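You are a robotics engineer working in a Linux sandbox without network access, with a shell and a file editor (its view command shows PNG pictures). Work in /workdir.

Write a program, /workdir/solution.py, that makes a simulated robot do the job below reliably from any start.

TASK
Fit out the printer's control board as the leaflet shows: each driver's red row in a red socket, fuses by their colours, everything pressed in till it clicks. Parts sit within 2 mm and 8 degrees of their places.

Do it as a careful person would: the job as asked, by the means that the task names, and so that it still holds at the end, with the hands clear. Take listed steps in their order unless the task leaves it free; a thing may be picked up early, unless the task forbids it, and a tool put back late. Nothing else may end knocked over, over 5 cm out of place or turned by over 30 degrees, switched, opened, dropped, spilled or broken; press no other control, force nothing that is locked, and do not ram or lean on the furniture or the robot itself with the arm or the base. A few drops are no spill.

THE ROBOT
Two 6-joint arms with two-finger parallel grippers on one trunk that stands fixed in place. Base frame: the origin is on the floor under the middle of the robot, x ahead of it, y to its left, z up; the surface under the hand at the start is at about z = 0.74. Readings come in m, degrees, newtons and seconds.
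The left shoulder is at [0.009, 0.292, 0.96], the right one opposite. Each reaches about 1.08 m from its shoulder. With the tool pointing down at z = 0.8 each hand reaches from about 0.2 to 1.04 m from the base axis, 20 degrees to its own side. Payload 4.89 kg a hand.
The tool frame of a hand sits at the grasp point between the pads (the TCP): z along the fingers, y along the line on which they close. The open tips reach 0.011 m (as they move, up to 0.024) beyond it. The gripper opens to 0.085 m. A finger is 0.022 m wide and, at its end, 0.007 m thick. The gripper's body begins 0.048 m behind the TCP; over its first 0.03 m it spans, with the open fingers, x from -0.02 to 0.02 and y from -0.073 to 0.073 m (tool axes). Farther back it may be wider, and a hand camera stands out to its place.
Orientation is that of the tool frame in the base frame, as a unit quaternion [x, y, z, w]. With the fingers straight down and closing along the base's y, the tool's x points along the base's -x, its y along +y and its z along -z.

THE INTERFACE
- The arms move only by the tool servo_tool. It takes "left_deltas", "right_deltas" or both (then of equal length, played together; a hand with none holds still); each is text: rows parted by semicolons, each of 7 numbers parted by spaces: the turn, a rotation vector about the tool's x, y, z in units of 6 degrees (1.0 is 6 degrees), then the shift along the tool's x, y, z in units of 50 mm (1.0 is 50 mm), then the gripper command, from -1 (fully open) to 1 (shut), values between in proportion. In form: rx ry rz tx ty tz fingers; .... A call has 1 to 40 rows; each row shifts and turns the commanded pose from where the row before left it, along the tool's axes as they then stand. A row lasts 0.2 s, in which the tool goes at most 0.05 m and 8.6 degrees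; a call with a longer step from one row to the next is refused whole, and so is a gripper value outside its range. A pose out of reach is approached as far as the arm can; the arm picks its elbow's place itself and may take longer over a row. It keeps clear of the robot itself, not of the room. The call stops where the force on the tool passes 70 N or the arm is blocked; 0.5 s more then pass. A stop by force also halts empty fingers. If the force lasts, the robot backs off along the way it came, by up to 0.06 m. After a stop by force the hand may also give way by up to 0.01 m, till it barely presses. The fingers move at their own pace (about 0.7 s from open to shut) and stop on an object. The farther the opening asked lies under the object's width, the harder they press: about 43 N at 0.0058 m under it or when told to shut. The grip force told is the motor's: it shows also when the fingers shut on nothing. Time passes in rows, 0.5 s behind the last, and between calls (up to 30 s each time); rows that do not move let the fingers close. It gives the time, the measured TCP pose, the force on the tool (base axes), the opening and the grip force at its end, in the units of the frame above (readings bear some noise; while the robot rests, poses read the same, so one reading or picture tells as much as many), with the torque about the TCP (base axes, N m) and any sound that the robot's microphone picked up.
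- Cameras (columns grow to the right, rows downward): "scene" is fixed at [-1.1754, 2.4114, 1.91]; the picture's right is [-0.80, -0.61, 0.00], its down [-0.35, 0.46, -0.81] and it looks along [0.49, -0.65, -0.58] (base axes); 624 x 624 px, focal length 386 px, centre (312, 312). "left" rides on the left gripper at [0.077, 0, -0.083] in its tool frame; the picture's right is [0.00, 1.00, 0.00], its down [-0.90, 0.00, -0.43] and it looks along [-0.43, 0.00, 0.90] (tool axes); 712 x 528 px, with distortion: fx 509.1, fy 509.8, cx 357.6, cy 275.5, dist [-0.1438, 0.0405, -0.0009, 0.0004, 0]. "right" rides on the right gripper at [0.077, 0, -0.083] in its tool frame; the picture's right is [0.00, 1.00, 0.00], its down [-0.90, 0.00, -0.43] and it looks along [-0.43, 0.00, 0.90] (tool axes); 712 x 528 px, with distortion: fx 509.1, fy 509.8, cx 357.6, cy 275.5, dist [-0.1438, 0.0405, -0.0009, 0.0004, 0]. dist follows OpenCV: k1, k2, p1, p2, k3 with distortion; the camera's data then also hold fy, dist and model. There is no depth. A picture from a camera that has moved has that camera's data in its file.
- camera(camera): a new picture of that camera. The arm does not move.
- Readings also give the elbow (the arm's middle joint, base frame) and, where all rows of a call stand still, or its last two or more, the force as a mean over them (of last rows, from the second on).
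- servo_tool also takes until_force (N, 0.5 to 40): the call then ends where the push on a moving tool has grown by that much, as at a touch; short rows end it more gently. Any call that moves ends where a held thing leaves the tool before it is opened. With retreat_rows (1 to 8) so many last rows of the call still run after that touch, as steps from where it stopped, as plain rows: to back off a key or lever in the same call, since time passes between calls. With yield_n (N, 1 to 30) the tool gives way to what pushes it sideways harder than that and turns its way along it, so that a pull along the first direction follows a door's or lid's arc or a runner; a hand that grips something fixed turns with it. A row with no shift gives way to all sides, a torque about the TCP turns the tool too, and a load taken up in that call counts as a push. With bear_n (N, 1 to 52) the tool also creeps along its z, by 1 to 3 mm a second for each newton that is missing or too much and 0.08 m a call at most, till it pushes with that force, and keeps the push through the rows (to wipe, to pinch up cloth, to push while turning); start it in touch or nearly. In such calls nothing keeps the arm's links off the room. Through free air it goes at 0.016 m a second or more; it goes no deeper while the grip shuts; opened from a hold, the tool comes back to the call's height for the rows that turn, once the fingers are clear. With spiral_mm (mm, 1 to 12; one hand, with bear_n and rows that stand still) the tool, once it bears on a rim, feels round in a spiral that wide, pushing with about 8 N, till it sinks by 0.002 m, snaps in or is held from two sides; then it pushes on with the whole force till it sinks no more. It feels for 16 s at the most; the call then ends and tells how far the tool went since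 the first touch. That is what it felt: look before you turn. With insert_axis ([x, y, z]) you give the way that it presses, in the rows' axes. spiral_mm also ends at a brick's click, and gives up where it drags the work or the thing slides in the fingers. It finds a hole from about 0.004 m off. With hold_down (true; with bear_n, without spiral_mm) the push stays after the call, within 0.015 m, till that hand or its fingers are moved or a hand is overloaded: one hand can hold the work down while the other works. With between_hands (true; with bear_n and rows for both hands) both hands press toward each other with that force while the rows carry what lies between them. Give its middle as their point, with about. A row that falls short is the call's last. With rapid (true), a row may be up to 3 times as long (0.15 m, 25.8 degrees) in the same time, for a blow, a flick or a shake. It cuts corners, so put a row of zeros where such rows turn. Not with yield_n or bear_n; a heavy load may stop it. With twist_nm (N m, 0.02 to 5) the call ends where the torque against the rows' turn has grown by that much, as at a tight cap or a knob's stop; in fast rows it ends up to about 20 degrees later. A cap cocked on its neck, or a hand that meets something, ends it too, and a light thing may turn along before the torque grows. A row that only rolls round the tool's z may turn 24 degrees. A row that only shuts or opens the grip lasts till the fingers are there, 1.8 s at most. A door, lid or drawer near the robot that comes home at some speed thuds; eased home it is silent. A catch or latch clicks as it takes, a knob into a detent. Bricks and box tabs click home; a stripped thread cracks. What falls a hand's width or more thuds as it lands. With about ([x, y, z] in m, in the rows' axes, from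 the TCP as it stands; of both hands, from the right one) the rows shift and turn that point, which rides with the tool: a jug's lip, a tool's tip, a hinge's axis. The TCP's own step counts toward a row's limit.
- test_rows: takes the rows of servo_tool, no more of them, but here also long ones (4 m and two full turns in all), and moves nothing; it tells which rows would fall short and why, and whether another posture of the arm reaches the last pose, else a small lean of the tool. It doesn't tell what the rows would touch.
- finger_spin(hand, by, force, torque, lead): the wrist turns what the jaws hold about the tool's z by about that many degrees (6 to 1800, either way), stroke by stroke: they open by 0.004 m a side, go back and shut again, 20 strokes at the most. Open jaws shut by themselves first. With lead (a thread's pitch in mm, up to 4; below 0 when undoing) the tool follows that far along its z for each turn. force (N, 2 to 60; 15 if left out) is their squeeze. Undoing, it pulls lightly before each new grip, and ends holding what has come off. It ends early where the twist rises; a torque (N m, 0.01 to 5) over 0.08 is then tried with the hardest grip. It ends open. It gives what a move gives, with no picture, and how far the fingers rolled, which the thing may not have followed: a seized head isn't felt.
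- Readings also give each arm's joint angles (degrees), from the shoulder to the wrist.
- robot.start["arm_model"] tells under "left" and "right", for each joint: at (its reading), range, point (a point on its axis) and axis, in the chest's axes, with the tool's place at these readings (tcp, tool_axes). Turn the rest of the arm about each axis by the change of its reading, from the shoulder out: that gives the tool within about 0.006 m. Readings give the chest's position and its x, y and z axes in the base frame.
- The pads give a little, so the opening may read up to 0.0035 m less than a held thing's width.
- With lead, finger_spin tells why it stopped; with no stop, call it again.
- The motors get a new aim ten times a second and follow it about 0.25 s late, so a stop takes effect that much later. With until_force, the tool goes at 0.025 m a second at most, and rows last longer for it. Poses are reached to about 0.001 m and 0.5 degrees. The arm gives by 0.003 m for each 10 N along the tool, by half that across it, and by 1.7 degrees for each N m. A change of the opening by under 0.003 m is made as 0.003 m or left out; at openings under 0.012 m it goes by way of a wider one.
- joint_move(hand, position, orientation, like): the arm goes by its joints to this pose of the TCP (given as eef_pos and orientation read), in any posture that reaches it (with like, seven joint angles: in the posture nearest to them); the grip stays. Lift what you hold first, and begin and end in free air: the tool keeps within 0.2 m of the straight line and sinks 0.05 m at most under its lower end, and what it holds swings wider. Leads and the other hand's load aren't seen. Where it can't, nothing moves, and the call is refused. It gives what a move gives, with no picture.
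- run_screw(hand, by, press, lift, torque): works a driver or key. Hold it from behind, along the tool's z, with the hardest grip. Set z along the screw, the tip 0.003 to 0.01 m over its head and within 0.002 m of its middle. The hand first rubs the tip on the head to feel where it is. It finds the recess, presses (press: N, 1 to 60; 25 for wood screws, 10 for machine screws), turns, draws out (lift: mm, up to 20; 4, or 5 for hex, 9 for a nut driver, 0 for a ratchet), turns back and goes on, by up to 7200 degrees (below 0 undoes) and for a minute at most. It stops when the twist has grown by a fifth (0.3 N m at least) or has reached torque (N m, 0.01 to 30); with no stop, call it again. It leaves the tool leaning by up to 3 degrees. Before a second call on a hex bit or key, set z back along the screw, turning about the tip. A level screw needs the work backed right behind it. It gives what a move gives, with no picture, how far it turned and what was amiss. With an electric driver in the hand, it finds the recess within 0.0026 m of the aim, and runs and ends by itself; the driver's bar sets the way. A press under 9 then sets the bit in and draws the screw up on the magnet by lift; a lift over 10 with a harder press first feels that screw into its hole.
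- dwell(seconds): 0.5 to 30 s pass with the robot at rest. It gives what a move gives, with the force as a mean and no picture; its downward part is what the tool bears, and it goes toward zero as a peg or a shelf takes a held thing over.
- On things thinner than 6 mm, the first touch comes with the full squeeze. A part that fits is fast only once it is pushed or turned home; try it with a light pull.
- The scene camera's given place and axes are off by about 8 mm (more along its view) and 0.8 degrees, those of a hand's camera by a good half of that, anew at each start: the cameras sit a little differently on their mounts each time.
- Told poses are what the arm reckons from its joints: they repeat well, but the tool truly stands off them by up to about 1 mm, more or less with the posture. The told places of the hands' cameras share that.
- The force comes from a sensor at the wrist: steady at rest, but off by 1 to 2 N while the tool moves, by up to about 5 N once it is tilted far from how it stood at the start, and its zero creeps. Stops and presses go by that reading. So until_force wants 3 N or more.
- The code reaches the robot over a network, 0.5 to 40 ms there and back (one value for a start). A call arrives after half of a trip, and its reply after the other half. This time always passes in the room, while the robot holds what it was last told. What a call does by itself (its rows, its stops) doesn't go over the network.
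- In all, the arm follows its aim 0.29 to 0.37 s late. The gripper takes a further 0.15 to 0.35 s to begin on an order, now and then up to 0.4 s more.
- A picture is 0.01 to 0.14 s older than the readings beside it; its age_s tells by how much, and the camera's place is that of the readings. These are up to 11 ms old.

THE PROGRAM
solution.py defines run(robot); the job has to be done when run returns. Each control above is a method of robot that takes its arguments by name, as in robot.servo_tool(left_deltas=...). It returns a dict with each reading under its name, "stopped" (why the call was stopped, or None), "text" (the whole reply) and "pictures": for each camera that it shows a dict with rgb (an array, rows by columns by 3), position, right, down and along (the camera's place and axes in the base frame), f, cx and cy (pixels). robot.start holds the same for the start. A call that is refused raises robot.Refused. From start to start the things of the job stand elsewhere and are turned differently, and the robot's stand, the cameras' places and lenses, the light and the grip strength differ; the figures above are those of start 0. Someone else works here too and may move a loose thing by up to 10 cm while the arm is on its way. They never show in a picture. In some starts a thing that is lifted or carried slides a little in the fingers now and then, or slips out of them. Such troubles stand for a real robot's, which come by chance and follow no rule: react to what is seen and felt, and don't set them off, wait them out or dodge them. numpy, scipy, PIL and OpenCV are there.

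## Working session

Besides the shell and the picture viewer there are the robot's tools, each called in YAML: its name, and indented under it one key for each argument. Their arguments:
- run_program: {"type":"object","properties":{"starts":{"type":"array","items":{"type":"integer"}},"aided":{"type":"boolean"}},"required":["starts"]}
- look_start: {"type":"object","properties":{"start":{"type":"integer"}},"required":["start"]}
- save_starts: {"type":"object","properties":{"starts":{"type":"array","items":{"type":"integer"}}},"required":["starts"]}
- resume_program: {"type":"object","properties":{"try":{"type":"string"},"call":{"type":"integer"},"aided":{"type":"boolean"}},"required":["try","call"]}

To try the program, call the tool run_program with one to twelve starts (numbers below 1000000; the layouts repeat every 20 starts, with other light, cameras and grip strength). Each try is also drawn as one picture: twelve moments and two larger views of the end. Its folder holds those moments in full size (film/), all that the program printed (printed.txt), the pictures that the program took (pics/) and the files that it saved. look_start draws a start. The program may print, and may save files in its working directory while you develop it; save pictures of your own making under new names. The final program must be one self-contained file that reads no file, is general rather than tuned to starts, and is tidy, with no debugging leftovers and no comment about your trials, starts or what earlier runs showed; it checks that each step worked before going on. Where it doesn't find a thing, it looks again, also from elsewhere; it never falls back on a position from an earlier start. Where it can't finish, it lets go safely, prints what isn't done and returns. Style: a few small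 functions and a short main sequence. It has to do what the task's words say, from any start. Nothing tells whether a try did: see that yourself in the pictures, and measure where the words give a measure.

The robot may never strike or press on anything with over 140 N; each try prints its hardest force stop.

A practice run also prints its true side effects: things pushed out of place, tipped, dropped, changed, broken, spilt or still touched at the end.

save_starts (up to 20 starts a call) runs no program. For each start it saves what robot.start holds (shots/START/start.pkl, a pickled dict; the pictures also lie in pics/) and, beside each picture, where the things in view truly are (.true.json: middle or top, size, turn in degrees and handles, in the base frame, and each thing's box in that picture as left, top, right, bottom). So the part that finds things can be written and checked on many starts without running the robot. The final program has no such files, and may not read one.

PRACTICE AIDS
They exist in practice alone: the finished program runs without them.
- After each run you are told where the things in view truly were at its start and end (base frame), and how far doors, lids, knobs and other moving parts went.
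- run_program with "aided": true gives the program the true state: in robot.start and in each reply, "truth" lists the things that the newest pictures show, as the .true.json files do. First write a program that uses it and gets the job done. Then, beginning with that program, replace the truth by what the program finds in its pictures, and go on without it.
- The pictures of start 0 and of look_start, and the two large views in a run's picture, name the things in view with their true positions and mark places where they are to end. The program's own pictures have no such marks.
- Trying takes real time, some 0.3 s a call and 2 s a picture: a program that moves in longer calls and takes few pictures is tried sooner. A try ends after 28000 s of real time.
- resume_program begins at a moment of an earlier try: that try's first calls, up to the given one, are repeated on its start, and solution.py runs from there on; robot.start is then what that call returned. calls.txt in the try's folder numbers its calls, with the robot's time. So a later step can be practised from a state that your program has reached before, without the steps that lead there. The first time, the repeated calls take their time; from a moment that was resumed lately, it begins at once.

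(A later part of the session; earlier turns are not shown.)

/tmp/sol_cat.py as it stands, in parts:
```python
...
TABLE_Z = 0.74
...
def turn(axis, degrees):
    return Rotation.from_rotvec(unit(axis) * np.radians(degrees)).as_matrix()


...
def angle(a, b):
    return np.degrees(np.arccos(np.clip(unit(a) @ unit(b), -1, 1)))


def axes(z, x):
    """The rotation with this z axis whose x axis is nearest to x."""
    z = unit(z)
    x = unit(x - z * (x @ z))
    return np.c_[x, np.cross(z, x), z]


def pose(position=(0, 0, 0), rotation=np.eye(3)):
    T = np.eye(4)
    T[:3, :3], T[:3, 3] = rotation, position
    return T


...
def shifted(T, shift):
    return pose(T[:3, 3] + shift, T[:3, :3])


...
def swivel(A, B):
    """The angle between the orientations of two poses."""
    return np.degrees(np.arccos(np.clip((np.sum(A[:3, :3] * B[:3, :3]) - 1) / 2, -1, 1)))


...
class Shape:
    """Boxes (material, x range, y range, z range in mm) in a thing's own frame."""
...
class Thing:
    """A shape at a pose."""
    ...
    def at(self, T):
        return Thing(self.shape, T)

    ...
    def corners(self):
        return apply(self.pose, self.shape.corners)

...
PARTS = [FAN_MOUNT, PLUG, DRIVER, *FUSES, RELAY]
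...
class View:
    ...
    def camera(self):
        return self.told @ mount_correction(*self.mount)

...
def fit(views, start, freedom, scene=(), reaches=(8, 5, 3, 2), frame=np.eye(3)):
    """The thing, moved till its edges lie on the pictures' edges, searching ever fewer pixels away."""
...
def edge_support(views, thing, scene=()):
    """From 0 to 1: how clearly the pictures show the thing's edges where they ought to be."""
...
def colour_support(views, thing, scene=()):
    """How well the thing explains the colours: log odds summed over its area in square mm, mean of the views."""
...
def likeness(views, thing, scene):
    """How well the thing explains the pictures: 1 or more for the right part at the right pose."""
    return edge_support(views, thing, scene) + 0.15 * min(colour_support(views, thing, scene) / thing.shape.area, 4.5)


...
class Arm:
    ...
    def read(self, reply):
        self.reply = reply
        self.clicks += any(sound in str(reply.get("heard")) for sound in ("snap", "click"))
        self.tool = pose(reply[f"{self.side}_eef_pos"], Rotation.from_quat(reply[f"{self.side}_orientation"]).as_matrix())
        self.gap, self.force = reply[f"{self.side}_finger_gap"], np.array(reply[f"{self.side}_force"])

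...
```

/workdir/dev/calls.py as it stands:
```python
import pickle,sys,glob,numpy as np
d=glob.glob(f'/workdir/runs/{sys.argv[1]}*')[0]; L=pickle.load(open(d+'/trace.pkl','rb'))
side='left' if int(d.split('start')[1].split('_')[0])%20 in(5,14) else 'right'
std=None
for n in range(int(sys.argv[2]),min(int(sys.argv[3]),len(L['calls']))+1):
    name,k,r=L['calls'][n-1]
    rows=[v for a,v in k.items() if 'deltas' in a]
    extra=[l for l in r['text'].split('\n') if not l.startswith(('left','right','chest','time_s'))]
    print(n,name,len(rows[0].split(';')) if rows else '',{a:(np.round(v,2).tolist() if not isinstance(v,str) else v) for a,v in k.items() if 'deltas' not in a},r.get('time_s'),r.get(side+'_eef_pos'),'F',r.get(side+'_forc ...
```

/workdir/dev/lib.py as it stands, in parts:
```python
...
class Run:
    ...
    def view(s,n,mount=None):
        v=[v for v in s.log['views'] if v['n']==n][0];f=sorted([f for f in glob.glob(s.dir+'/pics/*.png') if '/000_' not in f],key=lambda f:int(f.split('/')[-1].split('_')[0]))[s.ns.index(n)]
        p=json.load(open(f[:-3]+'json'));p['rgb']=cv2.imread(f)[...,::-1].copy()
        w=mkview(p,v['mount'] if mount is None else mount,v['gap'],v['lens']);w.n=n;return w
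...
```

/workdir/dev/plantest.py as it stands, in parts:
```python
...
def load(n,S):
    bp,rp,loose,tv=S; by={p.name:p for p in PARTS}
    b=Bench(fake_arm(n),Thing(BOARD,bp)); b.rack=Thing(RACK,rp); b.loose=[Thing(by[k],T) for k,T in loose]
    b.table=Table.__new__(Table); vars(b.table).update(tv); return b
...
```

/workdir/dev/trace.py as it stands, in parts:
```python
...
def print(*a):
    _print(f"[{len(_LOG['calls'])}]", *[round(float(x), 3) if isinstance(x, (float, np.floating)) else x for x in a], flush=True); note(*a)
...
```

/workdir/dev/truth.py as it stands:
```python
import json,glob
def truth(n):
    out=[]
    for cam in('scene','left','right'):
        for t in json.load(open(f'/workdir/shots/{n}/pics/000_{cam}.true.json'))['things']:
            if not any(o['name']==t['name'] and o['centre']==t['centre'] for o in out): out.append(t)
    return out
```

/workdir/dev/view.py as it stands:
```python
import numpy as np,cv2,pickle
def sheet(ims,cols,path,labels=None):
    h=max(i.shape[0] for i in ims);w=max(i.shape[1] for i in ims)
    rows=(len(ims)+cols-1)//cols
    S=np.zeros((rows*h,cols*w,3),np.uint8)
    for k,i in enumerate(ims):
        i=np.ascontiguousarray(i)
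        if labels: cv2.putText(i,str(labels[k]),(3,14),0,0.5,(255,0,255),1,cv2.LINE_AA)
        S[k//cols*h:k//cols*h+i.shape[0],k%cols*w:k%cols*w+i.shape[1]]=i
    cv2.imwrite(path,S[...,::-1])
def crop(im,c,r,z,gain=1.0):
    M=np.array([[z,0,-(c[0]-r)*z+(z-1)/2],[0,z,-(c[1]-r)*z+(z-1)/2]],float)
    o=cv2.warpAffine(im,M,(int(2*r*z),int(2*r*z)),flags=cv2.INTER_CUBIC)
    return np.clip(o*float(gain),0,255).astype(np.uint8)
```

```bash
cd /workdir; cat runs/019_start7/printed.txt | cut -c1-160 | head -40; awk -F'[][]' '$2>600' runs/019_start7/notes.txt | grep -v "steer\|\] part \|\] board\|\] rack\|lower" | cut -c1-215 | head -120
```

```text
[519] yellow fuse: it does not go in
[627] Not done: yellow fuse
[638] relay: it is not in the fingers
[683] relay: it is not in the fingers
[788] Not done: relay
[894] plug: it does not go in
[1053] plug: it does not go in
[1167] plug: it does not go in
[1273] Finished.
[1273] cpu 326.37
[604] touch [1.39 0.78 3.48] [ 0.18 -0.66  0.21] [-1.8 -2.4  5.9] 18.9 None [([0.87, -0.198, 0.811], 75.0, 4)]
[605] press 16 [ 873.6 -181.5  833.4] [-4.1 -3.2 15.3] None
[606] press 24 [ 873.1 -180.6  832.3] [-5.9 -1.  23.3] None
[607] press 32 [ 873.2 -177.2  829. ] [-5.8  5.2 28.6] None
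[608] press 40 [ 873.2 -177.1  828.6] [-9.3  4.9 40. ] None
[609] press 48 [ 874.7 -177.6  820.4] [-8.3  2.8 43.6] None
[610] press 52 [ 874.8 -177.8  820.3] [-8.9  1.8 51.8] None
[611] press 52 [ 874.8 -177.8  820.2] [-8.8  1.8 52.3] None
[612] pressed [ -3.32   1.08 -10.29] [ 0.48 -0.3   0.07] [-4.7 -0.1  2.8] 18.9 None [([0.871, -0.194, 0.81], 75.0, 29)]
[620] press 16 [ 870.5 -187.2  842.1] [-0.3  8.7 12.9] None
[621] press 24 [ 870.3 -191.3  828.8] [-3.4  0.6 13.5] None
[622] press 32 [ 870.2 -191.3  828.5] [-8.9 -1.6 32.8] None
[623] press 40 [ 870.3 -191.2  828.5] [-10.8  -2.   39.3] None
[624] press 48 [ 870.4 -191.1  828.3] [-13.3  -2.9  48.7] None
[625] press 52 [ 870.4 -191.   828.3] [-14.3  -3.4  51.9] None
[626] press 52 [ 870.5 -191.   828.3] [-14.2  -3.3  52. ] None
[627] Not done: yellow fuse
[627] == checkpoint relay
[633] inspect 1.093 relay [ 908.97 -389.76  748.81] tilt 90.0 xz 0.01 yz 1.00 yaw -43.2 low 1.0 [2.02 4.7  1.64]
[633] plan 8.77 22.0 0.314 0.0 relay [663.3  -20.25 747.75] tilt 90.0 xz 0.00 yz 1.00 yaw 179.6 low 0.0
[637] closed 22.0 22.0 [-0.3  0.3  1.7] [ 1.16  0.9  -0.27] 41.6
[638] relay: it is not in the fingers
[669] == checkpoint relay
[677] inspect 1.031 relay [ 899.03 -394.35  748.69] tilt 90.1 xz 0.00 yz 1.00 yaw -31.5 low 0.9 [ 1.35 -0.66  1.19]
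[677] plan 8.741 22.0 0.149 0.0 relay [666.92 -10.55 747.75] tilt 90.0 xz 0.00 yz 1.00 yaw 179.6 low 0.0
[681] closed 22.0 22.0 [-0.4  0.1  1.4] [-0.4   1.   -0.11] 41.9
[683] relay: it is not in the fingers
[714] == checkpoint relay
[722] inspect 1.134 relay [ 866.15 -402.54  749.21] tilt 89.7 xz -0.00 yz 1.00 yaw 17.3 low 1.4 [-5.96  1.28  1.48]
[722] plan 8.741 22.0 0.402 0.0 relay [666.86  -5.23 747.75] tilt 90.0 xz 0.00 yz 1.00 yaw 179.6 low 0.0
[726] closed 22.0 22.0 [-0.5  0.4  0.8] [1.48 0.03 0.1 ] 41.9
[732] == checkpoint relay
[738] inspect 1.116 relay [670.07  -6.6  748.07] tilt 89.9 xz 0.00 yz 1.00 yaw 178.4 low 0.3 [ 3.2  -1.37  0.32]
[738] plan 3.735 22.0 77.924 12.0 relay [ 878.96 -166.12  809.64] tilt 0.0 xz -0.00 yz 0.00 yaw 75.3 low 53.7
[743] closed 22.0 22.0 [-0.4  0.5  3.6] [-1.16  0.66  0.04] 41.5
[747] sight held [-0.66  0.37 -0.55] [-0.07  0.07  0.09] 0.712 board [-0.2   2.08  0.79] -0.114 0.536
[750] sight held [-0.65  0.34 -0.54] [-0.08  0.05  0.1 ] 0.677 board [-0.28  0.43  0.36] -0.008 0.52
[753] rim [3.16 0.5  6.17] [-0.16  0.3   0.23] [-1.3 -0.1  5.8] 22.0 None [([0.877, -0.162, 0.818], 75.0, 1)]
[760] touch [-0.05  0.05  6.05] [-0.09 -0.23 -0.4 ] [-1.9  0.2  6. ] 22.0 None [([0.876, -0.165, 0.818], 75.0, 0)]
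[764] sight held [-0.72  0.41 -0.58] [-0.08  0.06  0.11] 0.674 board [ 0.16 -0.15  0.04] -0.01 0.521
[772] touch [-0.02 -0.13  6.01] [-0.51 -0.41  0.18] [0.1 0.2 5.2] 22.0 None [([0.877, -0.165, 0.818], 75.0, 1)]
[773] pressed [-0.08 -0.79  6.03] [-0.12  0.11  0.13] [-0.4  1.1  0.5] 22.0 None [([0.877, -0.165, 0.818], 75.0, 1)]
[781] press 16 [ 874.3 -162.1  856.6] [-1.2 -0.3 15.5] None
[782] press 24 [ 874.4 -162.2  855.3] [-2.2 -0.3 23. ] None
[783] press 32 [ 874.4 -162.6  854.2] [-1.2  0.  31.7] None
[784] press 40 [ 874.5 -162.4  854.1] [-2.9 -0.2 40.3] None
[785] press 48 [ 874.4 -162.3  854. ] [-4.7 -0.5 48.1] None
[786] press 52 [ 874.5 -162.4  853.9] [-5.5 -1.4 51.5] None
[787] press 52 [ 874.6 -162.5  853.9] [-4.9 -1.3 51.4] None
[788] Not done: relay
[788] == checkpoint plug
[794] inspect 1.251 plug [ 936.63 -340.65  746.81] tilt 90.0 xz 0.00 yz 1.00 yaw -87.7 low 1.2 [0.1  2.29 0.99]
[794] plan 9.176 20.4 57.013 33.0 plug [666.86  -5.23 751.05] tilt 0.0 xz 0.00 yz 0.00 yaw -0.4 low 0.0
[798] closed 20.5 20.4 [-0.3 -1.8 -1.2] [ 0.89 -0.46 -1.08] 42.3
[804] == checkpoint plug
[810] inspect 1.128 plug [668.06  -7.92 752.75] tilt 0.2 xz 0.00 yz 0.00 yaw -1.8 low 1.7 [ 1.2  -2.68  1.7 ]
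[810] plan 0.46 11.2 0.352 0.386 plug [ 890.83 -135.95  806.87] tilt 0.5 xz -0.00 yz -0.01 yaw 75.2 low 55.7
[814] closed 11.2 11.2 [-0.4  0.4  0.8] [-0.07  0.38  0.19] 41.8
[818] sight held [0.24 0.39 0.18] [-0.02  0.03  0.11] 0.634 board [-0.77 -0.73 -0.58] 0.058 0.593
[821] sight held [0.14 0.41 0.12] [-0.02 -0.06  0.13] 0.575 board [-0.13 -0.09  0.05] -0.02 0.597
[825] rim [ 0.54 -1.67  5.28] [0.28 0.06 0.38] [-4.2  0.6  5.5] 11.2 None [([0.892, -0.139, 0.812], 75.0, 2)]
[833] touch [-0.14 -0.98  5.88] [-0.68 -0.06 -0.29] [0.9 0.8 6.2] 11.2 None [([0.891, -0.139, 0.812], 75.0, 1)]
[837] sight held [0.12 0.52 0.1 ] [-0.13 -0.07  0.23] 0.555 board [-0.01  0.31 -0.22] 0.193 0.602
[842] touch [-0.04 -0.83  5.9 ] [-0.06 -0.01 -0.01] [-0.7 -0.1  5.6] 11.2 None [([0.891, -0.139, 0.812], 75.0, 1)]
[846] sight held [0.11 0.53 0.1 ] [-0.12 -0.06  0.22] 0.563 board [-0.28  0.03  0.09] -0.046 0.601
[854] touch [ 1.16 -0.83  5.81] [-0.12 -0.1   0.05] [2.6 0.3 5.6] 11.2 None [([0.891, -0.138, 0.812], 75.0, 0)]
[858] sight held [0.11 0.51 0.1 ] [-0.09 -0.05  0.17] 0.559 board [ 0.02 -0.02  0.16] 0.005 0.602
[866] touch [-0.2  -0.63  5.43] [0.33 0.13 0.1 ] [-2.   0.6  6.5] 11.2 None [([0.89, -0.139, 0.812], 75.0, 1)]
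[870] sight held [0.06 0.49 0.06] [-0.05 -0.05  0.16] 0.605 board [-0.32  0.01 -0.15] 0.156 0.598
[878] touch [-0.03 -0.43  5.72] [-0.25 -0.02 -0.06] [1.9 0.4 5.4] 11.2 None [([0.89, -0.139, 0.812], 75.0, 0)]
[882] sight held [0.02 0.5  0.03] [-0.04 -0.04  0.1 ] 0.572 board [-0.21  0.37  0.01] 0.164 0.603
[890] touch [-0.18 -0.64  5.43] [ 0.24  0.06 -0.16] [-1.4  0.7  5.3] 11.2 None [([0.89, -0.138, 0.812], 75.0, 0)]
[894] sight held [0.04 0.55 0.04] [-0.1  -0.02  0.16] 0.601 board [-0.19 -0.02  0.11] 0.003 0.601
[894] plug: it does not go in
[930] == checkpoint plug
[938] inspect 1.127 plug [ 723.19 -428.25  745.39] tilt 89.9 xz 0.00 yz 1.00 yaw -20.7 low -0.2 [ 5.4   2.15 -0.28]
[938] plan 9.236 20.4 53.921 36.0 plug [666.61  76.02 751.05] tilt 0.0 xz 0.00 yz 0.00 yaw 89.7 low 0.0
[942] closed 20.5 20.4 [-1.3  0.3 -0.7] [-0.79  0.48  0.3 ] 42.2
[948] == checkpoint plug
[954] inspect 0.976 plug [667.7   76.2  748.73] tilt 0.3 xz -0.00 yz 0.00 yaw 88.5 low -2.3 [ 1.09  0.18 -2.32]
[954] plan 0.443 11.2 0.241 0.004 plug [ 890.25 -137.53  805.74] tilt 0.0 xz -0.00 yz -0.00 yaw 75.8 low 54.7
[958] closed 11.2 11.2 [-0.6  0.7  0.9] [ 0.41 -0.22  0.02] 42.2
[962] sight held [-0.65  0.56 -0.43] [-0.11  0.07  0.18] 0.694 board [-1.34  1.6   0.13] -0.043 0.565
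[965] sight held [-0.76  0.53 -0.51] [-0.03  0.    0.13] 0.583 board [-0.05  0.1   0.14] 0.013 0.585
[968] rim [ 0.4  -3.26  7.63] [-0.24 -0.03  0.18] [-1.4  0.1  5.3] 11.2 None [([0.893, -0.138, 0.813], 76.0, 0)]
[971] touch [ 0.28 -0.58  5.93] [0.25 0.03 0.18] [-1.7  0.8  5.6] 11.2 None [([0.89, -0.138, 0.811], 76.0, 0)]
[972] press 16 [ 889.8 -136.3  837. ] [-2.7  1.8 13.2] None
[973] press 24 [ 889.8 -136.5  832.8] [-4.1  2.  23. ] snap
[974] press 32 [ 889.7 -136.5  832.8] [-6.2  1.4 31.6] None
[974] pressed [ 0.47 -0.53 -0.67] [0.09 0.01 0.18] [-6.2  1.4 31.6] 11.2 None [([0.89, -0.137, 0.805], 76.0, 0)]
[977] == checkpoint plug
[983] inspect 0.827 plug [667.27 -10.24 751.79] tilt 0.1 xz -0.00 yz -0.00 yaw -2.2 low 0.7 [ 1.5  -0.44  0.67]
[983] plan 0.448 11.2 0.121 0.145 plug [ 896.23 -106.74  805.99] tilt 0.2 xz -0.00 yz -0.00 yaw 75.7 low 54.9
[987] closed 11.5 11.2 [-0.8  0.4  0.6] [-0.84 -0.72  0.63] 41.7
[991] sight held [-0.09  0.16 -0.06] [-0.05 -0.03  0.13] 0.514 board [-0.06  0.14  0.15] 0.079 0.517
[994] sight held [-0.1   0.15 -0.06] [-0.02  0.01  0.1 ] 0.512 board [-0.36  0.18  0.08] -0.143 0.549
[997] rim [ 0.44 -2.37  5.88] [0.23 0.14 0.43] [-1.2  0.1  5.9] 11.5 None [([0.898, -0.109, 0.812], 76.0, 5)]
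[1001] touch [-0.29 -0.98  6.09] [-0.55 -0.13 -0.05] [2.6 0.6 5.7] 11.2 None [([0.897, -0.109, 0.812], 76.0, 2)]
[1005] sight held [-0.08  0.44 -0.03] [-0.05  0.02  0.12] 0.532 board [-0.04  0.47 -0.14] 0.13 0.539
[1009] touch [-0.04 -0.39  5.9 ] [ 0.41  0.06 -0.2 ] [-1.   0.6  6. ] 11.2 None [([0.897, -0.108, 0.812], 75.0, 2)]
[1013] sight held [-0.1   0.5  -0.05] [-0.11  0.01  0.2 ] 0.593 board [-0.87  0.09 -0.06] 0.165 0.547
[1021] touch [ 0.89 -0.99  6.35] [-0.54 -0.   -0.05] [1.1 0.3 5.4] 11.2 None [([0.896, -0.107, 0.812], 76.0, 1)]
[1025] sight held [-0.12  0.52 -0.06] [-0.09  0.03  0.17] 0.595 board [0.16 0.05 0.04] 0.088 0.547
[1033] touch [-1.24 -0.34  6.91] [ 0.06 -0.   -0.18] [-1.7  0.6  5.9] 11.2 None [([0.895, -0.109, 0.813], 76.0, 1)]
[1037] sight held [-0.15  0.53 -0.08] [-0.06  0.04  0.17] 0.615 board [-0.1  -0.28  0.06] -0.007 0.563
[1042] touch [-0.24  0.89 13.18] [ 0.07 -0.01 -0.1 ] [-1.2  0.7  5.9] 11.2 None [([0.894, -0.108, 0.819], 76.0, 1)]
[1046] sight held [-0.18  0.51 -0.1 ] [-0.05  0.05  0.15] 0.61 board [ 0.08  0.17 -0.29] -0.021 0.55
[1049] touch [ 0.04 -0.79  6.37] [-0.23 -0.05  0.44] [-1.5  0.5  5.9] 11.2 None [([0.896, -0.108, 0.812], 76.0, 1)]
[1053] sight held [-0.18  0.52 -0.1 ] [-0.07  0.05  0.17] 0.629 board [-0.01 -0.11  0.44] 0.019 0.558
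[1053] plug: it does not go in
[1089] == checkpoint plug
[1095] inspect 0.889 plug [669.11 -10.73 749.5 ] tilt 0.3 xz 0.00 yz 0.00 yaw -2.2 low -1.6 [ 3.29 -0.27 -1.6 ]
[1095] plan 0.443 11.2 0.333 0.015 plug [ 896.3  -107.29  805.72] tilt 0.0 xz -0.00 yz -0.00 yaw 76.1 low 54.7
[1099] closed 11.5 11.2 [-0.2  0.5  0.9] [0.3  0.01 0.  ] 41.5
[1103] has slid? [ 1.58  0.75 -0.  ] 0.649
[1103] sight held [2.13 0.79 0.08] [-0.39  0.97  0.42] 0.673 board [-1.41  1.34  0.33] -0.052 0.502
[1106] has slid? [1.55 0.54 0.01] 0.568
[1106] sight held [0.84 0.49 1.48] [-0.03 -0.27  0.17] 0.558 board [-0.42  0.27 -0.09] -0.027 0.532
[1109] rim [ 0.59 -1.77  5.45] [ 0.38 -0.22 -0.09] [-3.1  2.8  5.7] 11.2 None [([0.897, -0.109, 0.812], 76.0, 2)]
[1116] touch [ 0.3  -1.33  5.36] [-0.72  0.05 -0.09] [2.1 0.5 5.3] 11.2 None [([0.896, -0.108, 0.812], 76.0, 0)]
```

```bash
cd /workdir; python3 dev/calls.py 019_start7 772 789 90 | cut -c1-250; python3 - <<'P'
import pickle
L=pickle.load(open('runs/019_start7/trace.pkl','rb'))
for n in (772,776,779,780,781,783,787,818,1273):
    r=L['calls'][n-1][2]
    print(n,[(t['name'],t['centre'],t['yaw'],t['tilt']) for t in r.get('truth',[]) if 'relay' in t['name'] or 'unit' in t['name']])
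P
ls runs/019_start7 runs/019_start7/film | head -40
```

```text
772 servo_tool 4 {'bear_n': 6, 'insert_axis': [0.22, 0.0, 0.98]} 1724.7 [0.8685, -0.1616, 0.8399] F [0.1, 0.2, 5.2] gap 0.022 41.9 [] []
773 servo_tool 5 {'until_force': 4} 1726.5 [0.8694, -0.1616, 0.84] F [-0.4, 1.1, 0.5] gap 0.022 42.3 ['stopped in row 5 (right hand): the force on the tool changed by as much as was asked; the '] []
774 servo_tool 1 {} 1727.7 [0.8692, -0.1619, 0.84] F [-0.4, 0.1, 0.3] gap 0.0288 0.0 [] []
775 dwell  {'seconds': 0.5} 1728.7 [0.8692, -0.1618, 0.84] F [-0.3, 0.1, 0.2] gap 0.0288 0.1 [] []
776 servo_tool 6 {} 1730.5 [0.8692, -0.1618, 0.8735] F [-0.2, 0.2, 0.0] gap 0.0288 0.1 [] []
777 servo_tool 1 {} 1732.0 [0.8692, -0.1618, 0.8735] F [-0.3, 0.3, -0.2] gap 0.0 34.1 [] []
778 dwell  {'seconds': 0.5} 1733.0 [0.8692, -0.1618, 0.8735] F [-0.2, 0.2, 0.0] gap 0.0 33.6 [] []
779 servo_tool 2 {} 1734.0 [0.8731, -0.162, 0.8732] F [-0.9, 0.4, 0.6] gap 0.0 33.7 [] []
780 servo_tool 13 {'until_force': 4} 1735.6 [0.8734, -0.1624, 0.8586] F [-0.2, 0.4, 0.3] gap 0.0 34.1 ['stopped in row 6 (right hand): the force on the tool changed by as much as was asked; the '] []
781 servo_tool 4 {'bear_n': 16, 'insert_axis': [0.22, -0.0, 0.97]} 1737.1 [0.8743, -0.1621, 0.8566] F [-1.2, -0.3, 15.5] gap 0.0 31.6 [] []
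782 servo_tool 4 {'bear_n': 24, 'insert_axis': [0.23, -0.0, 0.97]} 1738.5 [0.8744, -0.1622, 0.8553] F [-2.2, -0.3, 23.0] gap 0.0 32.4 [] []
783 servo_tool 4 {'bear_n': 32, 'insert_axis': [0.24, -0.0, 0.97]} 1739.9 [0.8744, -0.1626, 0.8542] F [-1.2, 0.0, 31.7] gap 0.0 31.6 [] []
784 servo_tool 4 {'bear_n': 40, 'insert_axis': [0.24, -0.0, 0.97]} 1741.3 [0.8745, -0.1624, 0.8541] F [-2.9, -0.2, 40.3] gap 0.0 31.8 [] []
785 servo_tool 4 {'bear_n': 48, 'insert_axis': [0.24, -0.0, 0.97]} 1742.8 [0.8744, -0.1623, 0.854] F [-4.7, -0.5, 48.1] gap 0.0 32.4 [] []
786 servo_tool 4 {'bear_n': 52, 'insert_axis': [0.25, -0.0, 0.97]} 1744.2 [0.8745, -0.1624, 0.8539] F [-5.5, -1.4, 51.5] gap 0.0 32.5 [] []
787 servo_tool 4 {'bear_n': 52, 'insert_axis': [0.25, -0.0, 0.97]} 1745.6 [0.8746, -0.1625, 0.8539] F [-4.9, -1.3, 51.4] gap 0.0 31.9 [] []
788 servo_tool 5 {} 1747.2 [0.8751, -0.1627, 0.8539] F [1.0, -0.8, 19.5] gap 0.0 32.0 [] []
789 servo_tool 13 {} 1750.5 [0.9348, -0.387, 0.8617] F [-0.5, 0.2, -0.4] gap 0.0853 0.1 [] []
772 [('control unit', [0.85, -0.171, 0.786], 76.0, 0), ('relay', [0.877, -0.165, 0.818], 75.0, 1)]
776 [('control unit', [0.85, -0.171, 0.786], 76.0, 0), ('relay', [0.874, -0.165, 0.818], 75.0, 13)]
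779 [('control unit', [0.85, -0.171, 0.786], 76.0, 0), ('relay', [0.874, -0.165, 0.818], 75.0, 13)]
780 [('control unit', [0.85, -0.171, 0.786], 76.0, 0), ('relay', [0.874, -0.165, 0.817], 75.0, 14)]
781 [('control unit', [0.85, -0.171, 0.786], 76.0, 0), ('relay', [0.875, -0.165, 0.815], 75.0, 14)]
783 [('control unit', [0.85, -0.171, 0.786], 76.0, 0), ('relay', [0.876, -0.165, 0.813], 75.0, 14)]
787 [('control unit', [0.85, -0.171, 0.786], 76.0, 0), ('relay', [0.876, -0.165, 0.813], 76.0, 14)]
818 [('control unit', [0.85, -0.171, 0.786], 76.0, 0), ('relay', [0.876, -0.165, 0.812], 76.0, 13)]
1273 [('control unit', [0.848, -0.169, 0.786], 77.0, 0), ('relay', [0.874, -0.163, 0.812], 77.0, 13)]
runs/019_start7:
calls.txt
film
film.png
notes.txt
pics
printed.txt
solution.py
trace.pkl

runs/019_start7/film:
00_0s.png
01_61s.png
02_162s.png
03_271s.png
04_428s.png
05_667s.png
06_933s.png
07_1209s.png
08_1489s.png
09_1832s.png
10_2265s.png
11_2664s.png
```

```bash
cd /workdir; ls runs; cat > dev/drops.py <<'P'
import pickle,sys,glob,numpy as np,os
for d in sorted(glob.glob('/workdir/runs/*')):
    if not os.path.exists(d+'/trace.pkl') or (len(sys.argv)>1 and os.path.basename(d)<sys.argv[1]): continue
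    C=pickle.load(open(d+'/trace.pkl','rb'))['calls']
    side='left' if int(d.split('start')[1].split('_')[0])%20 in(5,14) else 'right'
    held=None;n_c=0;out=[]
    for n,(name,k,r) in enumerate(C,1):
        if side+'_finger_gap' not in r or r[side+'_finger_gap'] is None: continue
        g,f=r[side+'_finger_gap'],r[side+'_finger_force'];p=np.array(r[side+'_eef_pos'])
        if held is None and g>0.003 and f>25: held=(n,r['time_s'],p,g);n_c+=1
        elif held is not None and (g<0.002 or 'left the tool' in str(r['stopped'])):
            out.append(f"   drop call {n} (+{n-held[0]}) gap {held[3]} dt {r['time_s']-held[1]:.1f} moved {np.round((p-held[2])*1e3)} {str(r['stopped'])[:60]} {r.get('heard')}");held=None
        elif held is not None and f<5: held=None
    if n_c: print(os.path.basename(d),'carries',n_c);print('\n'.join(out))
P
python3 dev/drops.py
```

```text
002_start0
003_start0
004_start18
005_start5
006_start18
007_start0
008_start0
009_start0
009_start5
010_start0
010_start5
011_start0
012_start0
013_start0
014_start0
015_start0
016_start0
017_start0
018_start0
019_start2
019_start7
011_start0 carries 3
   drop call 105 (+3) gap 0.0192 dt 5.5 moved [-78.  77. 110.] stopped in row 6 (right hand): the held thing left the tool; thud
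015_start0 carries 1

016_start0 carries 29
   drop call 134 (+3) gap 0.0192 dt 6.9 moved [-223.  231.  108.] stopped in row 14 (right hand): the held thing left the tool thud
   drop call 279 (+4) gap 0.0048 dt 11.3 moved [-114.  157.   66.] stopped in row 7 (right hand): the held thing left the tool; None
   drop call 380 (+3) gap 0.0189 dt 7.2 moved [ 79. -19. 121.] stopped in row 15 (right hand): the held thing left the tool thud
   drop call 425 (+2) gap 0.0128 dt 3.3 moved [-0. -0. 82.] stopped in row 10 (right hand): the held thing left the tool None
   drop call 1070 (+3) gap 0.0203 dt 8.1 moved [ 14. -92. 117.] stopped in row 19 (right hand): the held thing left the tool thud
   drop call 1338 (+33) gap 0.0115 dt 42.9 moved [ 18.   5. 107.] stopped in row 13 (right hand): the held thing left the tool thud
017_start0 carries 1

018_start0 carries 1

019_start2 carries 33

019_start7 carries 31
   drop call 638 (+2) gap 0.022 dt 3.1 moved [-0.  0. 56.] stopped in row 8 (right hand): the held thing left the tool; None
   drop call 683 (+3) gap 0.022 dt 5.3 moved [-51.  81. 108.] stopped in row 8 (right hand): the held thing left the tool; thud
```

```bash
cd /workdir; for r in 016_start0 019_start2 019_start7; do echo $r; grep "checkpoint\|snap" runs/$r/notes.txt | awk '/checkpoint/{p=$4" "$5} /press .*snap/{printf "%s:%s  ", p, $3} END{print ""}'; done; grep -B3 -A1 "press .*snap" runs/019_start2/notes.txt | grep "press" | cut -c1-120 | tail -32
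```

```text
016_start0
driver :35  fan mount:25  
019_start2
driver :24  driver :32  driver :32  driver :24  driver :32  blue fuse:32  yellow fuse:24  relay :48  plug :32  fan mount:40  
019_start7
driver :24  driver :24  driver :24  driver :24  driver :32  red fuse:24  blue fuse:24  plug :24  plug :32  fan mount:24  
[228] press 16 [ 852.3 -260.9  832.2] [-4.4  0.3 17. ] None
[229] press 24 [ 852.3 -260.9  832.1] [-6.6 -0.1 24.6] None
[230] press 32 [ 852.3 -260.7  831.4] [-6.9  1.1 32. ] snap
[231] press 40 [ 852.3 -260.7  831.3] [-9.1  0.8 39.7] None
[271] press 16 [ 852.4 -286.9  833.1] [-3.9  0.2 15.2] None
[272] press 24 [ 852.3 -286.8  832.2] [-6.8 -0.3 22.9] snap
[273] press 32 [ 852.3 -286.8  832.2] [-8.3 -0.8 31.7] None
[333] press 16 [ 852.4 -316.2  833.2] [-3.9 -0.2 15.4] None
[334] press 24 [ 852.3 -316.2  833.1] [-6.2 -0.4 24.4] None
[335] press 32 [ 852.1 -316.2  832.2] [-9.1 -0.5 31.8] snap
[336] press 40 [ 852.1 -316.1  831.8] [-11.1  -0.7  38.3] None
[927] press 16 [ 798.9 -212.   833.7] [-2.6  1.8 15.8] None
[928] press 24 [ 798.6 -212.   833.3] [-7.6  1.9 25.5] None
[929] press 32 [ 798.9 -211.8  829.4] [-6.   1.  30.4] snap
[930] press 40 [ 799.2 -211.8  828.9] [-7.9  0.3 39.9] None
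[1026] press 16 [ 797.7 -238.   832.4] [-1.4 -1.7 15.7] None
[1027] press 24 [ 797.8 -238.   829.2] [-2.7 -2.2 22.4] snap
[1028] press 32 [ 797.7 -238.1  829.1] [-4.6 -2.8 31.5] None
[1073] press 24 [ 815.5 -272.9  838. ] [-5.   0.1 23.4] None
[1074] press 32 [ 815.6 -272.9  837.9] [-6.5 -0.4 31.7] None
[1075] press 40 [ 815.6 -272.8  837.9] [-7.9 -0.8 40. ] None
[1076] press 48 [ 815.5 -272.5  832.3] [-11.1  -0.2  46.8] snap
[1077] press 52 [ 815.5 -272.5  832.3] [-13.   -0.7  52.8] None
[1263] press 16 [ 807.3 -305.9  848.2] [-2.3 -2.5 15.5] None
[1264] press 24 [ 807.3 -307.4  846. ] [-2.8 -6.6 21.1] None
[1265] press 32 [ 807.6 -308.5  840.5] [-4.1 -9.4 25.2] snap
[1266] press 40 [ 807.6 -308.7  840.2] [ -7.5 -11.7  40.6] None
[1510] press 16 [ 862.6 -260.1  854.5] [-1.9  0.2 15.4] None
[1511] press 24 [ 862.7 -260.   854.4] [-4.5 -0.3 24.2] None
[1512] press 32 [ 862.6 -259.9  853.9] [-6.6 -0.3 31.2] None
[1513] press 40 [ 862.4 -260.   853.2] [-8.9  0.1 38.1] snap
[1514] press 48 [ 862.4 -260.   853.1] [-13.1  -0.3  48.5] None
```

```bash
cd /workdir; cat > dev/pairs.py <<'P'
exec(open('/workdir/dev/lib.py').read())
for name in sys.argv[1:]:
    R=Run(name); by={p.name:p for p in PARTS}; print(name, np.degrees(R.log['views'][-1]['mount'][:3]), R.log['views'][-1]['mount'][3:]*1e3)
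    for n,tag,things,more in R.log['notes']:
        if tag!='inspect' or not things or more['score']<0.8: continue
        th=Thing(by[things[0][0]],things[0][2]); ns=[m for m in R.ns if m<=n][-2:]
        th=th.at(shifted(th.pose,(TABLE_Z-th.corners[:,2].min())*Z))
        vs=[R.view(m) for m in ns]
        f=[fit([v],th,(0.01,0.01,5,3,3,0.01)) for v in vs]
        d=(f[1].middle-f[0].middle)*1e3
        tr=[t for t in R.calls[ns[-1]-1][2].get('truth',[]) if np.linalg.norm(np.array(t['centre'])-th.middle)<0.012]
        e=[(x.middle-tr[0]['centre'])[:2]*1e3 for x in f] if tr else ''
        print(n,th.shape.name[:6],'sw %3.0f ang %2.0f %2.0f'%(swivel(vs[0].tool,vs[1].tool),*[angle(th.middle-v.camera[:3,3],-Z) for v in vs]),'d',d[:2].round(1),'dyaw %.1f'%swivel(f[0].pose,f[1].pose),'joint %.2f'%more['score'],'each',np.array([likeness([v],x,()) for v,x in zip(vs,f)]).round(2),np.round(e,1).tolist() if tr else '')
P
python3 dev/pairs.py 019_start2 019_start7
```

```text
019_start2 [-0.227 -0.805 -0.014] [ 2.138 -2.208 -4.688]
47 driver sw  94 ang  1 30 d [-0.5 -0.3] dyaw 0.4 joint 1.05 each [1.03 1.13] [[0.9, -0.6], [0.4, -0.9]]
88 driver sw  94 ang  1 30 d [-0.  -0.4] dyaw 0.6 joint 1.04 each [1.04 1.07] [[1.1, -0.7], [1.0, -1.1]]
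104 driver sw  94 ang  0 30 d [0.2 0.2] dyaw 0.4 joint 1.08 each [1.12 1.09] [[0.4, -0.4], [0.6, -0.2]]
120 driver sw  94 ang  1 30 d [-0.3 -0.1] dyaw 0.1 joint 1.02 each [1.12 1.01] [[0.5, -0.6], [0.1, -0.6]]
149 driver sw  94 ang  1 29 d [ 1.4 -0. ] dyaw 1.2 joint 0.92 each [1.09 0.78] [[0.4, -0.3], [1.7, -0.4]]
165 driver sw  94 ang  1 30 d [-0.   0.5] dyaw 0.2 joint 1.09 each [1.11 1.07] [[0.8, -0.8], [0.7, -0.3]]
181 driver sw  94 ang  1 29 d [-0.   0.2] dyaw 0.3 joint 1.04 each [1.03 1.03] [[0.0, -0.7], [0.0, -0.5]]
213 driver sw  94 ang  1 29 d [ 0.8 -0. ] dyaw 0.2 joint 0.90 each [0.93 0.91] [[0.9, -0.4], [1.7, -0.4]]
240 driver sw  94 ang  1 30 d [ 0.5 -0.2] dyaw 0.7 joint 1.02 each [1.04 1.04] [[0.2, -0.6], [0.7, -0.9]]
256 driver sw  94 ang  1 30 d [-0.   0.2] dyaw 0.5 joint 1.04 each [0.99 1.05] [[0.6, -0.4], [0.6, -0.2]]
282 driver sw  94 ang  1 29 d [ 0.9 -0.1] dyaw 0.0 joint 0.99 each [0.96 1.  ] [[0.5, -0.6], [1.3, -0.6]]
298 driver sw  94 ang  1 30 d [-0.5  0.5] dyaw 0.4 joint 0.84 each [1.06 0.7 ] [[0.2, -0.6], [-0.3, -0.2]]
314 driver sw  94 ang  0 30 d [-0.   0.6] dyaw 0.3 joint 1.02 each [1.01 1.02] [[0.7, -1.0], [0.7, -0.5]]
345 red fu sw  94 ang  1 30 d [ 1.  -0.3] dyaw 0.9 joint 1.11 each [1.22 1.06] [[-0.0, -0.8], [1.0, -1.1]]
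361 red fu sw  94 ang  1 30 d [-0.4 -0.6] dyaw 0.8 joint 1.12 each [1.18 1.1 ] [[0.5, -0.4], [0.0, -1.0]]
468 red fu sw  94 ang  1 30 d [ 0.6 -0.3] dyaw 0.6 joint 1.08 each [1.18 0.99] [[-0.1, -0.3], [0.5, -0.6]]
580 red fu sw  94 ang  1 30 d [ 0.4 -0.6] dyaw 0.7 joint 1.08 each [1.19 1.  ] [[0.8, -0.6], [1.2, -1.2]]
698 red fu sw  94 ang  1 30 d [ 0.6 -0. ] dyaw 0.6 joint 1.04 each [1.16 1.  ] [[0.5, -0.2], [1.1, -0.2]]
771 blue f sw  94 ang  1 29 d [-0.2  0.7] dyaw 0.3 joint 1.10 each [1.14 1.07] [[-0.1, -0.5], [-0.3, 0.2]]
787 blue f sw  94 ang  1 30 d [-0.6  0.6] dyaw 0.1 joint 1.08 each [1.15 1.11] [[0.6, -0.7], [-0.1, -0.1]]
838 blue f sw  94 ang  0 30 d [-0.3 -0. ] dyaw 4.1 joint 0.86 each [0.91 0.88] [[0.8, -1.0], [0.5, -1.1]]
887 blue f sw  94 ang  1 30 d [0.4 0.2] dyaw 2.4 joint 0.91 each [0.89 0.96] [[0.1, -1.0], [0.5, -0.8]]
939 yellow sw  94 ang  1 30 d [-0.4  0.6] dyaw 0.0 joint 1.11 each [1.13 1.15] [[0.7, -0.3], [0.3, 0.2]]
955 yellow sw  94 ang  1 30 d [-1.   0.2] dyaw 0.7 joint 1.17 each [1.21 1.13] [[0.7, -0.4], [-0.3, -0.2]]
1006 yellow sw  94 ang  1 29 d [-0.7 -0. ] dyaw 4.7 joint 0.81 each [0.91 0.94] [[1.1, -1.1], [0.4, -1.1]]
1037 relay sw  94 ang  1 30 d [1.1 0.2] dyaw 2.4 joint 1.08 each [1.07 1.24] [[0.1, -0.5], [1.2, -0.4]]
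1054 relay sw  94 ang  1 30 d [-0.1 -0.7] dyaw 0.0 joint 1.12 each [0.99 1.23] [[0.3, -1.0], [0.2, -1.7]]
1086 plug sw  93 ang  2 30 d [ 0.9 -0.5] dyaw 0.5 joint 1.10 each [1.01 1.16] [[0.2, -0.9], [1.1, -1.4]]
1102 plug sw  94 ang  1 31 d [ 0.7 -0.3] dyaw 0.3 joint 1.01 each [0.96 1.08] [[0.3, -1.1], [1.0, -1.4]]
1214 plug sw  94 ang  1 30 d [ 0.2 -0.7] dyaw 0.4 joint 0.98 each [0.98 1.  ] [[0.2, -1.1], [0.4, -1.8]]
1273 plug sw  94 ang  1 30 d [0.6 0.2] dyaw 0.2 joint 1.17 each [1.15 1.17] [[0.2, -0.3], [0.8, -0.1]]
1290 plug sw  94 ang  1 31 d [ 0.5 -0.2] dyaw 0.0 joint 1.05 each [0.98 1.09] [[0.4, -0.6], [1.0, -0.7]]
1409 plug sw  94 ang  1 29 d [ 0.4 -0.3] dyaw 0.0 joint 0.98 each [0.97 1.  ] [[0.8, -0.7], [1.2, -1.0]]
1493 fan mo sw  93 ang  1 31 d [ 0.5 -0. ] dyaw 0.0 joint 1.06 each [0.96 1.01] [[0.9, -0.9], [1.4, -0.9]]
019_start7 [-0.052 -0.136  0.363] [ 4.304 -1.578 -8.451]
54 driver sw  67 ang  2 29 d [ 1.1 -0.7] dyaw 0.0 joint 0.95 each [1.04 0.87] [[-0.2, 1.1], [0.9, 0.4]]
70 driver sw  94 ang  1 30 d [-0.3 -0.9] dyaw 0.2 joint 0.89 each [1.13 0.82] [[-0.4, 1.1], [-0.7, 0.2]]
86 driver sw  94 ang  2 30 d [-0.8 -1.4] dyaw 0.0 joint 0.92 each [1.08 1.08] [[-0.3, 0.4], [-1.1, -1.0]]
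117 driver sw  94 ang  1 31 d [-0.4 -0.9] dyaw 0.5 joint 0.87 each [1.11 1.12] [[-0.2, 0.6], [-0.6, -0.3]]
134 driver sw  94 ang  1 31 d [ 1.  -0.1] dyaw 0.0 joint 0.84 each [1.11 1.05] [[-0.7, 0.1], [0.3, -0.0]]
161 driver sw  97 ang  2 41 d [1.  0.2] dyaw 0.4 joint 1.09 each [1.09 1.08] [[0.4, 1.4], [1.4, 1.6]]
177 driver sw  94 ang  1 29 d [-0.8 -1.3] dyaw 0.1 joint 0.92 each [1.12 1.14] [[-0.0, 0.5], [-0.8, -0.8]]
193 driver sw  94 ang  1 30 d [-0.8 -1.3] dyaw 0.1 joint 0.86 each [1.08 1.07] [[-0.2, 1.1], [-1.0, -0.2]]
224 driver sw  97 ang  1 40 d [0.3 0.7] dyaw 0.1 joint 1.10 each [1.05 1.14] [[-0.8, 1.5], [-0.5, 2.2]]
240 driver sw  94 ang  1 30 d [-0.8 -1.4] dyaw 0.1 joint 0.88 each [1.04 1.  ] [[-0.1, 0.4], [-0.9, -1.0]]
266 driver sw  94 ang  1 30 d [-0.5 -1.2] dyaw 0.2 joint 0.85 each [1.11 1.16] [[0.4, 1.2], [-0.1, 0.1]]
283 driver sw  94 ang  1 31 d [ 0.4 -0.3] dyaw 0.1 joint 1.03 each [1.07 1.07] [[0.8, -0.3], [1.1, -0.5]]
313 red fu sw  97 ang  2 40 d [1.4 0.1] dyaw 0.0 joint 1.09 each [1.16 1.13] [[0.1, 0.3], [1.5, 0.4]]
329 red fu sw  94 ang  2 29 d [-1.3 -1.1] dyaw 0.2 joint 0.95 each [1.17 1.12] [[-0.3, 0.3], [-1.6, -0.8]]
359 blue f sw  94 ang  1 30 d [1.1 0. ] dyaw 1.1 joint 1.17 each [1.21 1.16] [[0.1, -0.3], [1.2, -0.2]]
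375 blue f sw  94 ang  1 31 d [ 0.7 -0.2] dyaw 0.0 joint 1.07 each [1.16 1.14] [[-0.5, -0.7], [0.3, -0.9]]
440 yellow sw  94 ang  1 31 d [0.8 0.2] dyaw 0.5 joint 1.12 each [1.16 1.13] [[-0.0, 0.1], [0.8, 0.3]]
457 yellow sw  94 ang  1 31 d [ 0.8 -0.3] dyaw 0.3 joint 1.05 each [1.18 1.17] [[0.2, -0.4], [1.0, -0.6]]
560 yellow sw  94 ang  0 30 d [ 1.5 -0. ] dyaw 0.5 joint 1.07 each [1.19 1.15] [[0.6, -0.4], [2.1, -0.4]]
633 relay sw  94 ang  1 31 d [0.9 0.2] dyaw 0.1 joint 1.09 each [1.05 1.18] [[0.7, 0.9], [1.6, 1.2]]
677 relay sw  94 ang  1 30 d [ 1.6 -1.2] dyaw 0.2 joint 1.03 each [1.05 1.18] [[0.6, 0.3], [2.2, -0.9]]
722 relay sw  94 ang  2 29 d [ 1.1 -0.6] dyaw 0.1 joint 1.13 each [1.13 1.31] [[0.4, 0.3], [1.4, -0.3]]
738 relay sw  94 ang  1 31 d [ 0.7 -0.3] dyaw 0.1 joint 1.12 each [1.05 1.32] [[0.4, -0.5], [1.1, -0.8]]
794 plug sw  94 ang  1 30 d [0.8 0.5] dyaw 0.5 joint 1.25 each [1.15 1.4 ] [[0.6, 0.9], [1.3, 1.4]]
810 plug sw  94 ang  1 30 d [ 1. -0.] dyaw 0.1 joint 1.13 each [1.06 1.13] [[0.0, 0.1], [1.1, 0.1]]
938 plug sw  94 ang  2 30 d [ 1.8 -0.3] dyaw 0.7 joint 1.13 each [1.22 1.34] [[0.4, -0.8], [2.1, -1.1]]
954 plug sw  94 ang  1 30 d [-0.6 -1.5] dyaw 0.1 joint 0.98 each [1.02 1.11] [[0.2, 1.3], [-0.4, -0.2]]
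983 plug sw  94 ang  2 30 d [-0.7 -0.8] dyaw 0.0 joint 0.83 each [1.04 1.01] [[0.5, 0.6], [-0.2, -0.1]]
1095 plug sw  94 ang  1 30 d [1.3 0.9] dyaw 1.2 joint 0.89 each [1.02 1.14] [[0.5, -0.7], [1.8, 0.2]]
1209 plug sw  94 ang  1 30 d [1.3 0.6] dyaw 1.2 joint 0.90 each [1.02 1.12] [[0.4, -0.2], [1.8, 0.4]]
1242 fan mo sw  94 ang  2 30 d [-0.5 -0.7] dyaw 0.1 joint 0.98 each [0.92 1.09] [[1.1, -0.5], [0.7, -1.3]]
```

```bash
cd /workdir; grep -h "pressed" runs/019_start2/notes.txt runs/019_start7/notes.txt | cut -c1-150; cat > dev/flip.py <<'P'
exec(open('/workdir/dev/lib.py').read())
for name in sys.argv[1:]:
    R=Run(name); by={p.name:p for p in PARTS}; out=[]
    for n,tag,things,more in R.log['notes']:
        if tag!='sight' or things[0][0] not in('driver','plug') or len(things)<3: continue
        held,board,gripped=[Thing(by.get(nm) or Shape(b),T) for nm,b,T in things]; v=R.view(n)
        line=axes(gripped.middle-v.camera[:3,3],v.tool[:3,0])
        fl=fit([v],held.at(held.pose@pose(rotation=turn(Z,180))),(0.2,0.2,0.3,0.4,0.3,0.1),[board],frame=line)
        print(n,held.shape.name,*['%.2f %.2f |'%(edge_support([v],t,[board]),colour_support([v],t,[board])/t.shape.area) for t in(held,fl)])
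P
python3 dev/flip.py 019_start7 019_start2 | awk 'NR<22 || NR%4==0'
```

```text
[140] pressed [ 0.1   0.05 -1.3 ] [-0.21 -0.04  0.13] [-8.5 -1.4 32. ] 14.1 None [([0.852, -0.204, 0.807], -90.0, 0)]
[204] pressed [-0.05  0.09 -1.63] [ 0.1  -0.2   0.09] [-10.1  -1.1  39.7] 14.1 None [([0.852, -0.232, 0.807], -90.0, 0)]
[231] pressed [-0.19  0.44 -0.8 ] [ 0.27 -0.01 -0.19] [-9.1  0.8 39.7] 14.1 None [([0.852, -0.26, 0.807], -91.0, 0)]
[273] pressed [ 0.06  0.36 -0.73] [ 0.2   0.12 -0.06] [-8.3 -0.8 31.7] 14.1 None [([0.852, -0.288, 0.807], -90.0, 0)]
[336] pressed [-0.05  0.3  -1.25] [ 0.32 -0.29  0.14] [-11.1  -0.7  38.3] 14.1 None [([0.852, -0.316, 0.807], -90.0, 0)]
[930] pressed [ 0.3  -1.05 -1.62] [-0.97  0.16  0.07] [-7.9  0.3 39.9] 5.1 None [([0.807, -0.212, 0.805], -91.0, 0)]
[1028] pressed [ 0.05 -0.51 -0.7 ] [-0.61 -0.05  0.32] [-4.6 -2.8 31.5] 5.1 None [([0.807, -0.238, 0.805], -90.0, 2)]
[1077] pressed [0.27 0.5  0.03] [-0.39 -0.09  0.44] [-13.   -0.7  52.8] 22.1 None [([0.805, -0.273, 0.81], -90.0, 0)]
[1255] pressed [ 0.73 -0.83  5.26] [-0.18 -0.18  0.38] [-1.   0.3 -0.4] 11.2 None [([0.805, -0.305, 0.811], -88.0, 0)]
[1472] pressed [-0.22  0.57  6.76] [-0.73 -0.12  0.22] [-1.9 -0.4  0.5] 11.2 None [([0.817, -0.335, 0.813], -86.0, 1)]
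[1514] pressed [-0.5  -0.15 -1.31] [0.28 0.07 0.26] [-13.1  -0.3  48.5] 40.0 None [([0.862, -0.26, 0.833], 95.0, 0)]
[108] pressed [ 0.25 -0.19 -0.63] [-0.51  0.09  0.01] [-9.3 -0.9 33.2] 13.9 None [([0.817, -0.221, 0.807], 75.0, 0)]
[152] pressed [ 0.49 -0.65 -0.44] [-0.53 -0.35  0.08] [-8.7 -1.6 33.1] 13.9 None [([0.824, -0.193, 0.807], 75.0, 0)]
[215] pressed [ 0.56 -0.9  -1.27] [-0.2  -0.21 -0.17] [-8.2  0.3 31.2] 13.9 None [([0.831, -0.166, 0.807], 75.0, 0)]
[257] pressed [ 0.36 -0.6  -0.97] [-0.51 -0.    0.34] [-6.2 -2.8 33. ] 13.9 None [([0.838, -0.139, 0.807], -105.0, 0)]
[304] pressed [ 0.23 -0.36 -0.97] [ 0.01 -0.13 -0.16] [-10.5  -3.1  39.9] 13.9 None [([0.844, -0.112, 0.807], 75.0, 0)]
[350] pressed [-0.18 -0.46 -4.  ] [-0.31 -0.61  0.5 ] [-9.4 -3.4 30.1] 18.9 None [([0.856, -0.249, 0.805], -104.0, 1)]
[431] pressed [ 0.72  0.16 -3.01] [ 0.82 -0.88  0.04] [-7.7 -3.9 30.6] 18.9 None [([0.863, -0.223, 0.805], 76.0, 6)]
[612] pressed [ -3.32   1.08 -10.29] [ 0.48 -0.3   0.07] [-4.7 -0.1  2.8] 18.9 None [([0.871, -0.194, 0.81], 75.0, 29)]
[773] pressed [-0.08 -0.79  6.03] [-0.12  0.11  0.13] [-0.4  1.1  0.5] 22.0 None [([0.877, -0.165, 0.818], 75.0, 1)]
[974] pressed [ 0.47 -0.53 -0.67] [0.09 0.01 0.18] [-6.2  1.4 31.6] 11.2 None [([0.89, -0.137, 0.805], 76.0, 0)]
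[1233] pressed [ 1.14 -0.96 -3.55] [-0.91 -0.04 -0.24] [-5.5  0.3 38.8] 11.2 None [([0.895, -0.107, 0.805], 76.0, 1)]
[1264] pressed [0.29 0.63 0.25] [-0.09  0.11 -0.03] [-10.7   1.4  32.2] 40.0 None [([0.828, -0.165, 0.833], -103.0, 0)]
94 driver 0.66 1.56 | 0.65 1.34 |
97 driver 0.56 1.60 | 0.50 1.34 |
142 driver 0.70 1.74 | 0.60 1.46 |
145 driver 0.59 1.70 | 0.52 1.41 |
201 driver 0.62 1.68 | 0.52 1.44 |
204 driver 0.60 1.59 | 0.51 1.34 |
248 driver 0.56 0.77 | 0.60 1.11 |
251 driver 0.51 0.95 | 0.58 1.25 |
291 driver 0.62 1.30 | 0.55 1.05 |
294 driver 0.54 1.47 | 0.48 1.24 |
818 plug 0.63 0.33 | 0.56 0.32 |
821 plug 0.57 0.22 | 0.49 0.23 |
837 plug 0.56 0.15 | 0.50 0.23 |
846 plug 0.56 0.21 | 0.49 0.28 |
858 plug 0.56 0.18 | 0.46 0.22 |
870 plug 0.60 0.21 | 0.46 0.24 |
882 plug 0.57 0.19 | 0.45 0.25 |
894 plug 0.60 0.22 | 0.44 0.24 |
962 plug 0.69 0.28 | 0.51 0.30 |
965 plug 0.58 0.21 | 0.44 0.25 |
991 plug 0.51 1.13 | 0.52 1.12 |
1013 plug 0.59 0.37 | 0.51 0.38 |
1053 plug 0.63 0.41 | 0.53 0.43 |
1128 plug 0.62 0.45 | 0.47 0.41 |
1167 plug 0.60 0.48 | 0.47 0.49 |
131 driver 0.46 1.60 | 0.36 1.29 |
224 driver 0.48 1.59 | 0.43 1.26 |
325 driver 0.47 1.35 | 0.45 1.05 |
1138 plug 0.65 0.31 | 0.53 0.30 |
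1172 plug 0.69 0.25 | 0.45 0.14 |
1248 plug 0.65 0.31 | 0.54 0.30 |
1324 plug 0.74 0.79 | 0.54 0.75 |
1367 plug 0.76 0.82 | 0.62 0.79 |
1442 plug 0.76 0.79 | 0.49 0.69 |
```

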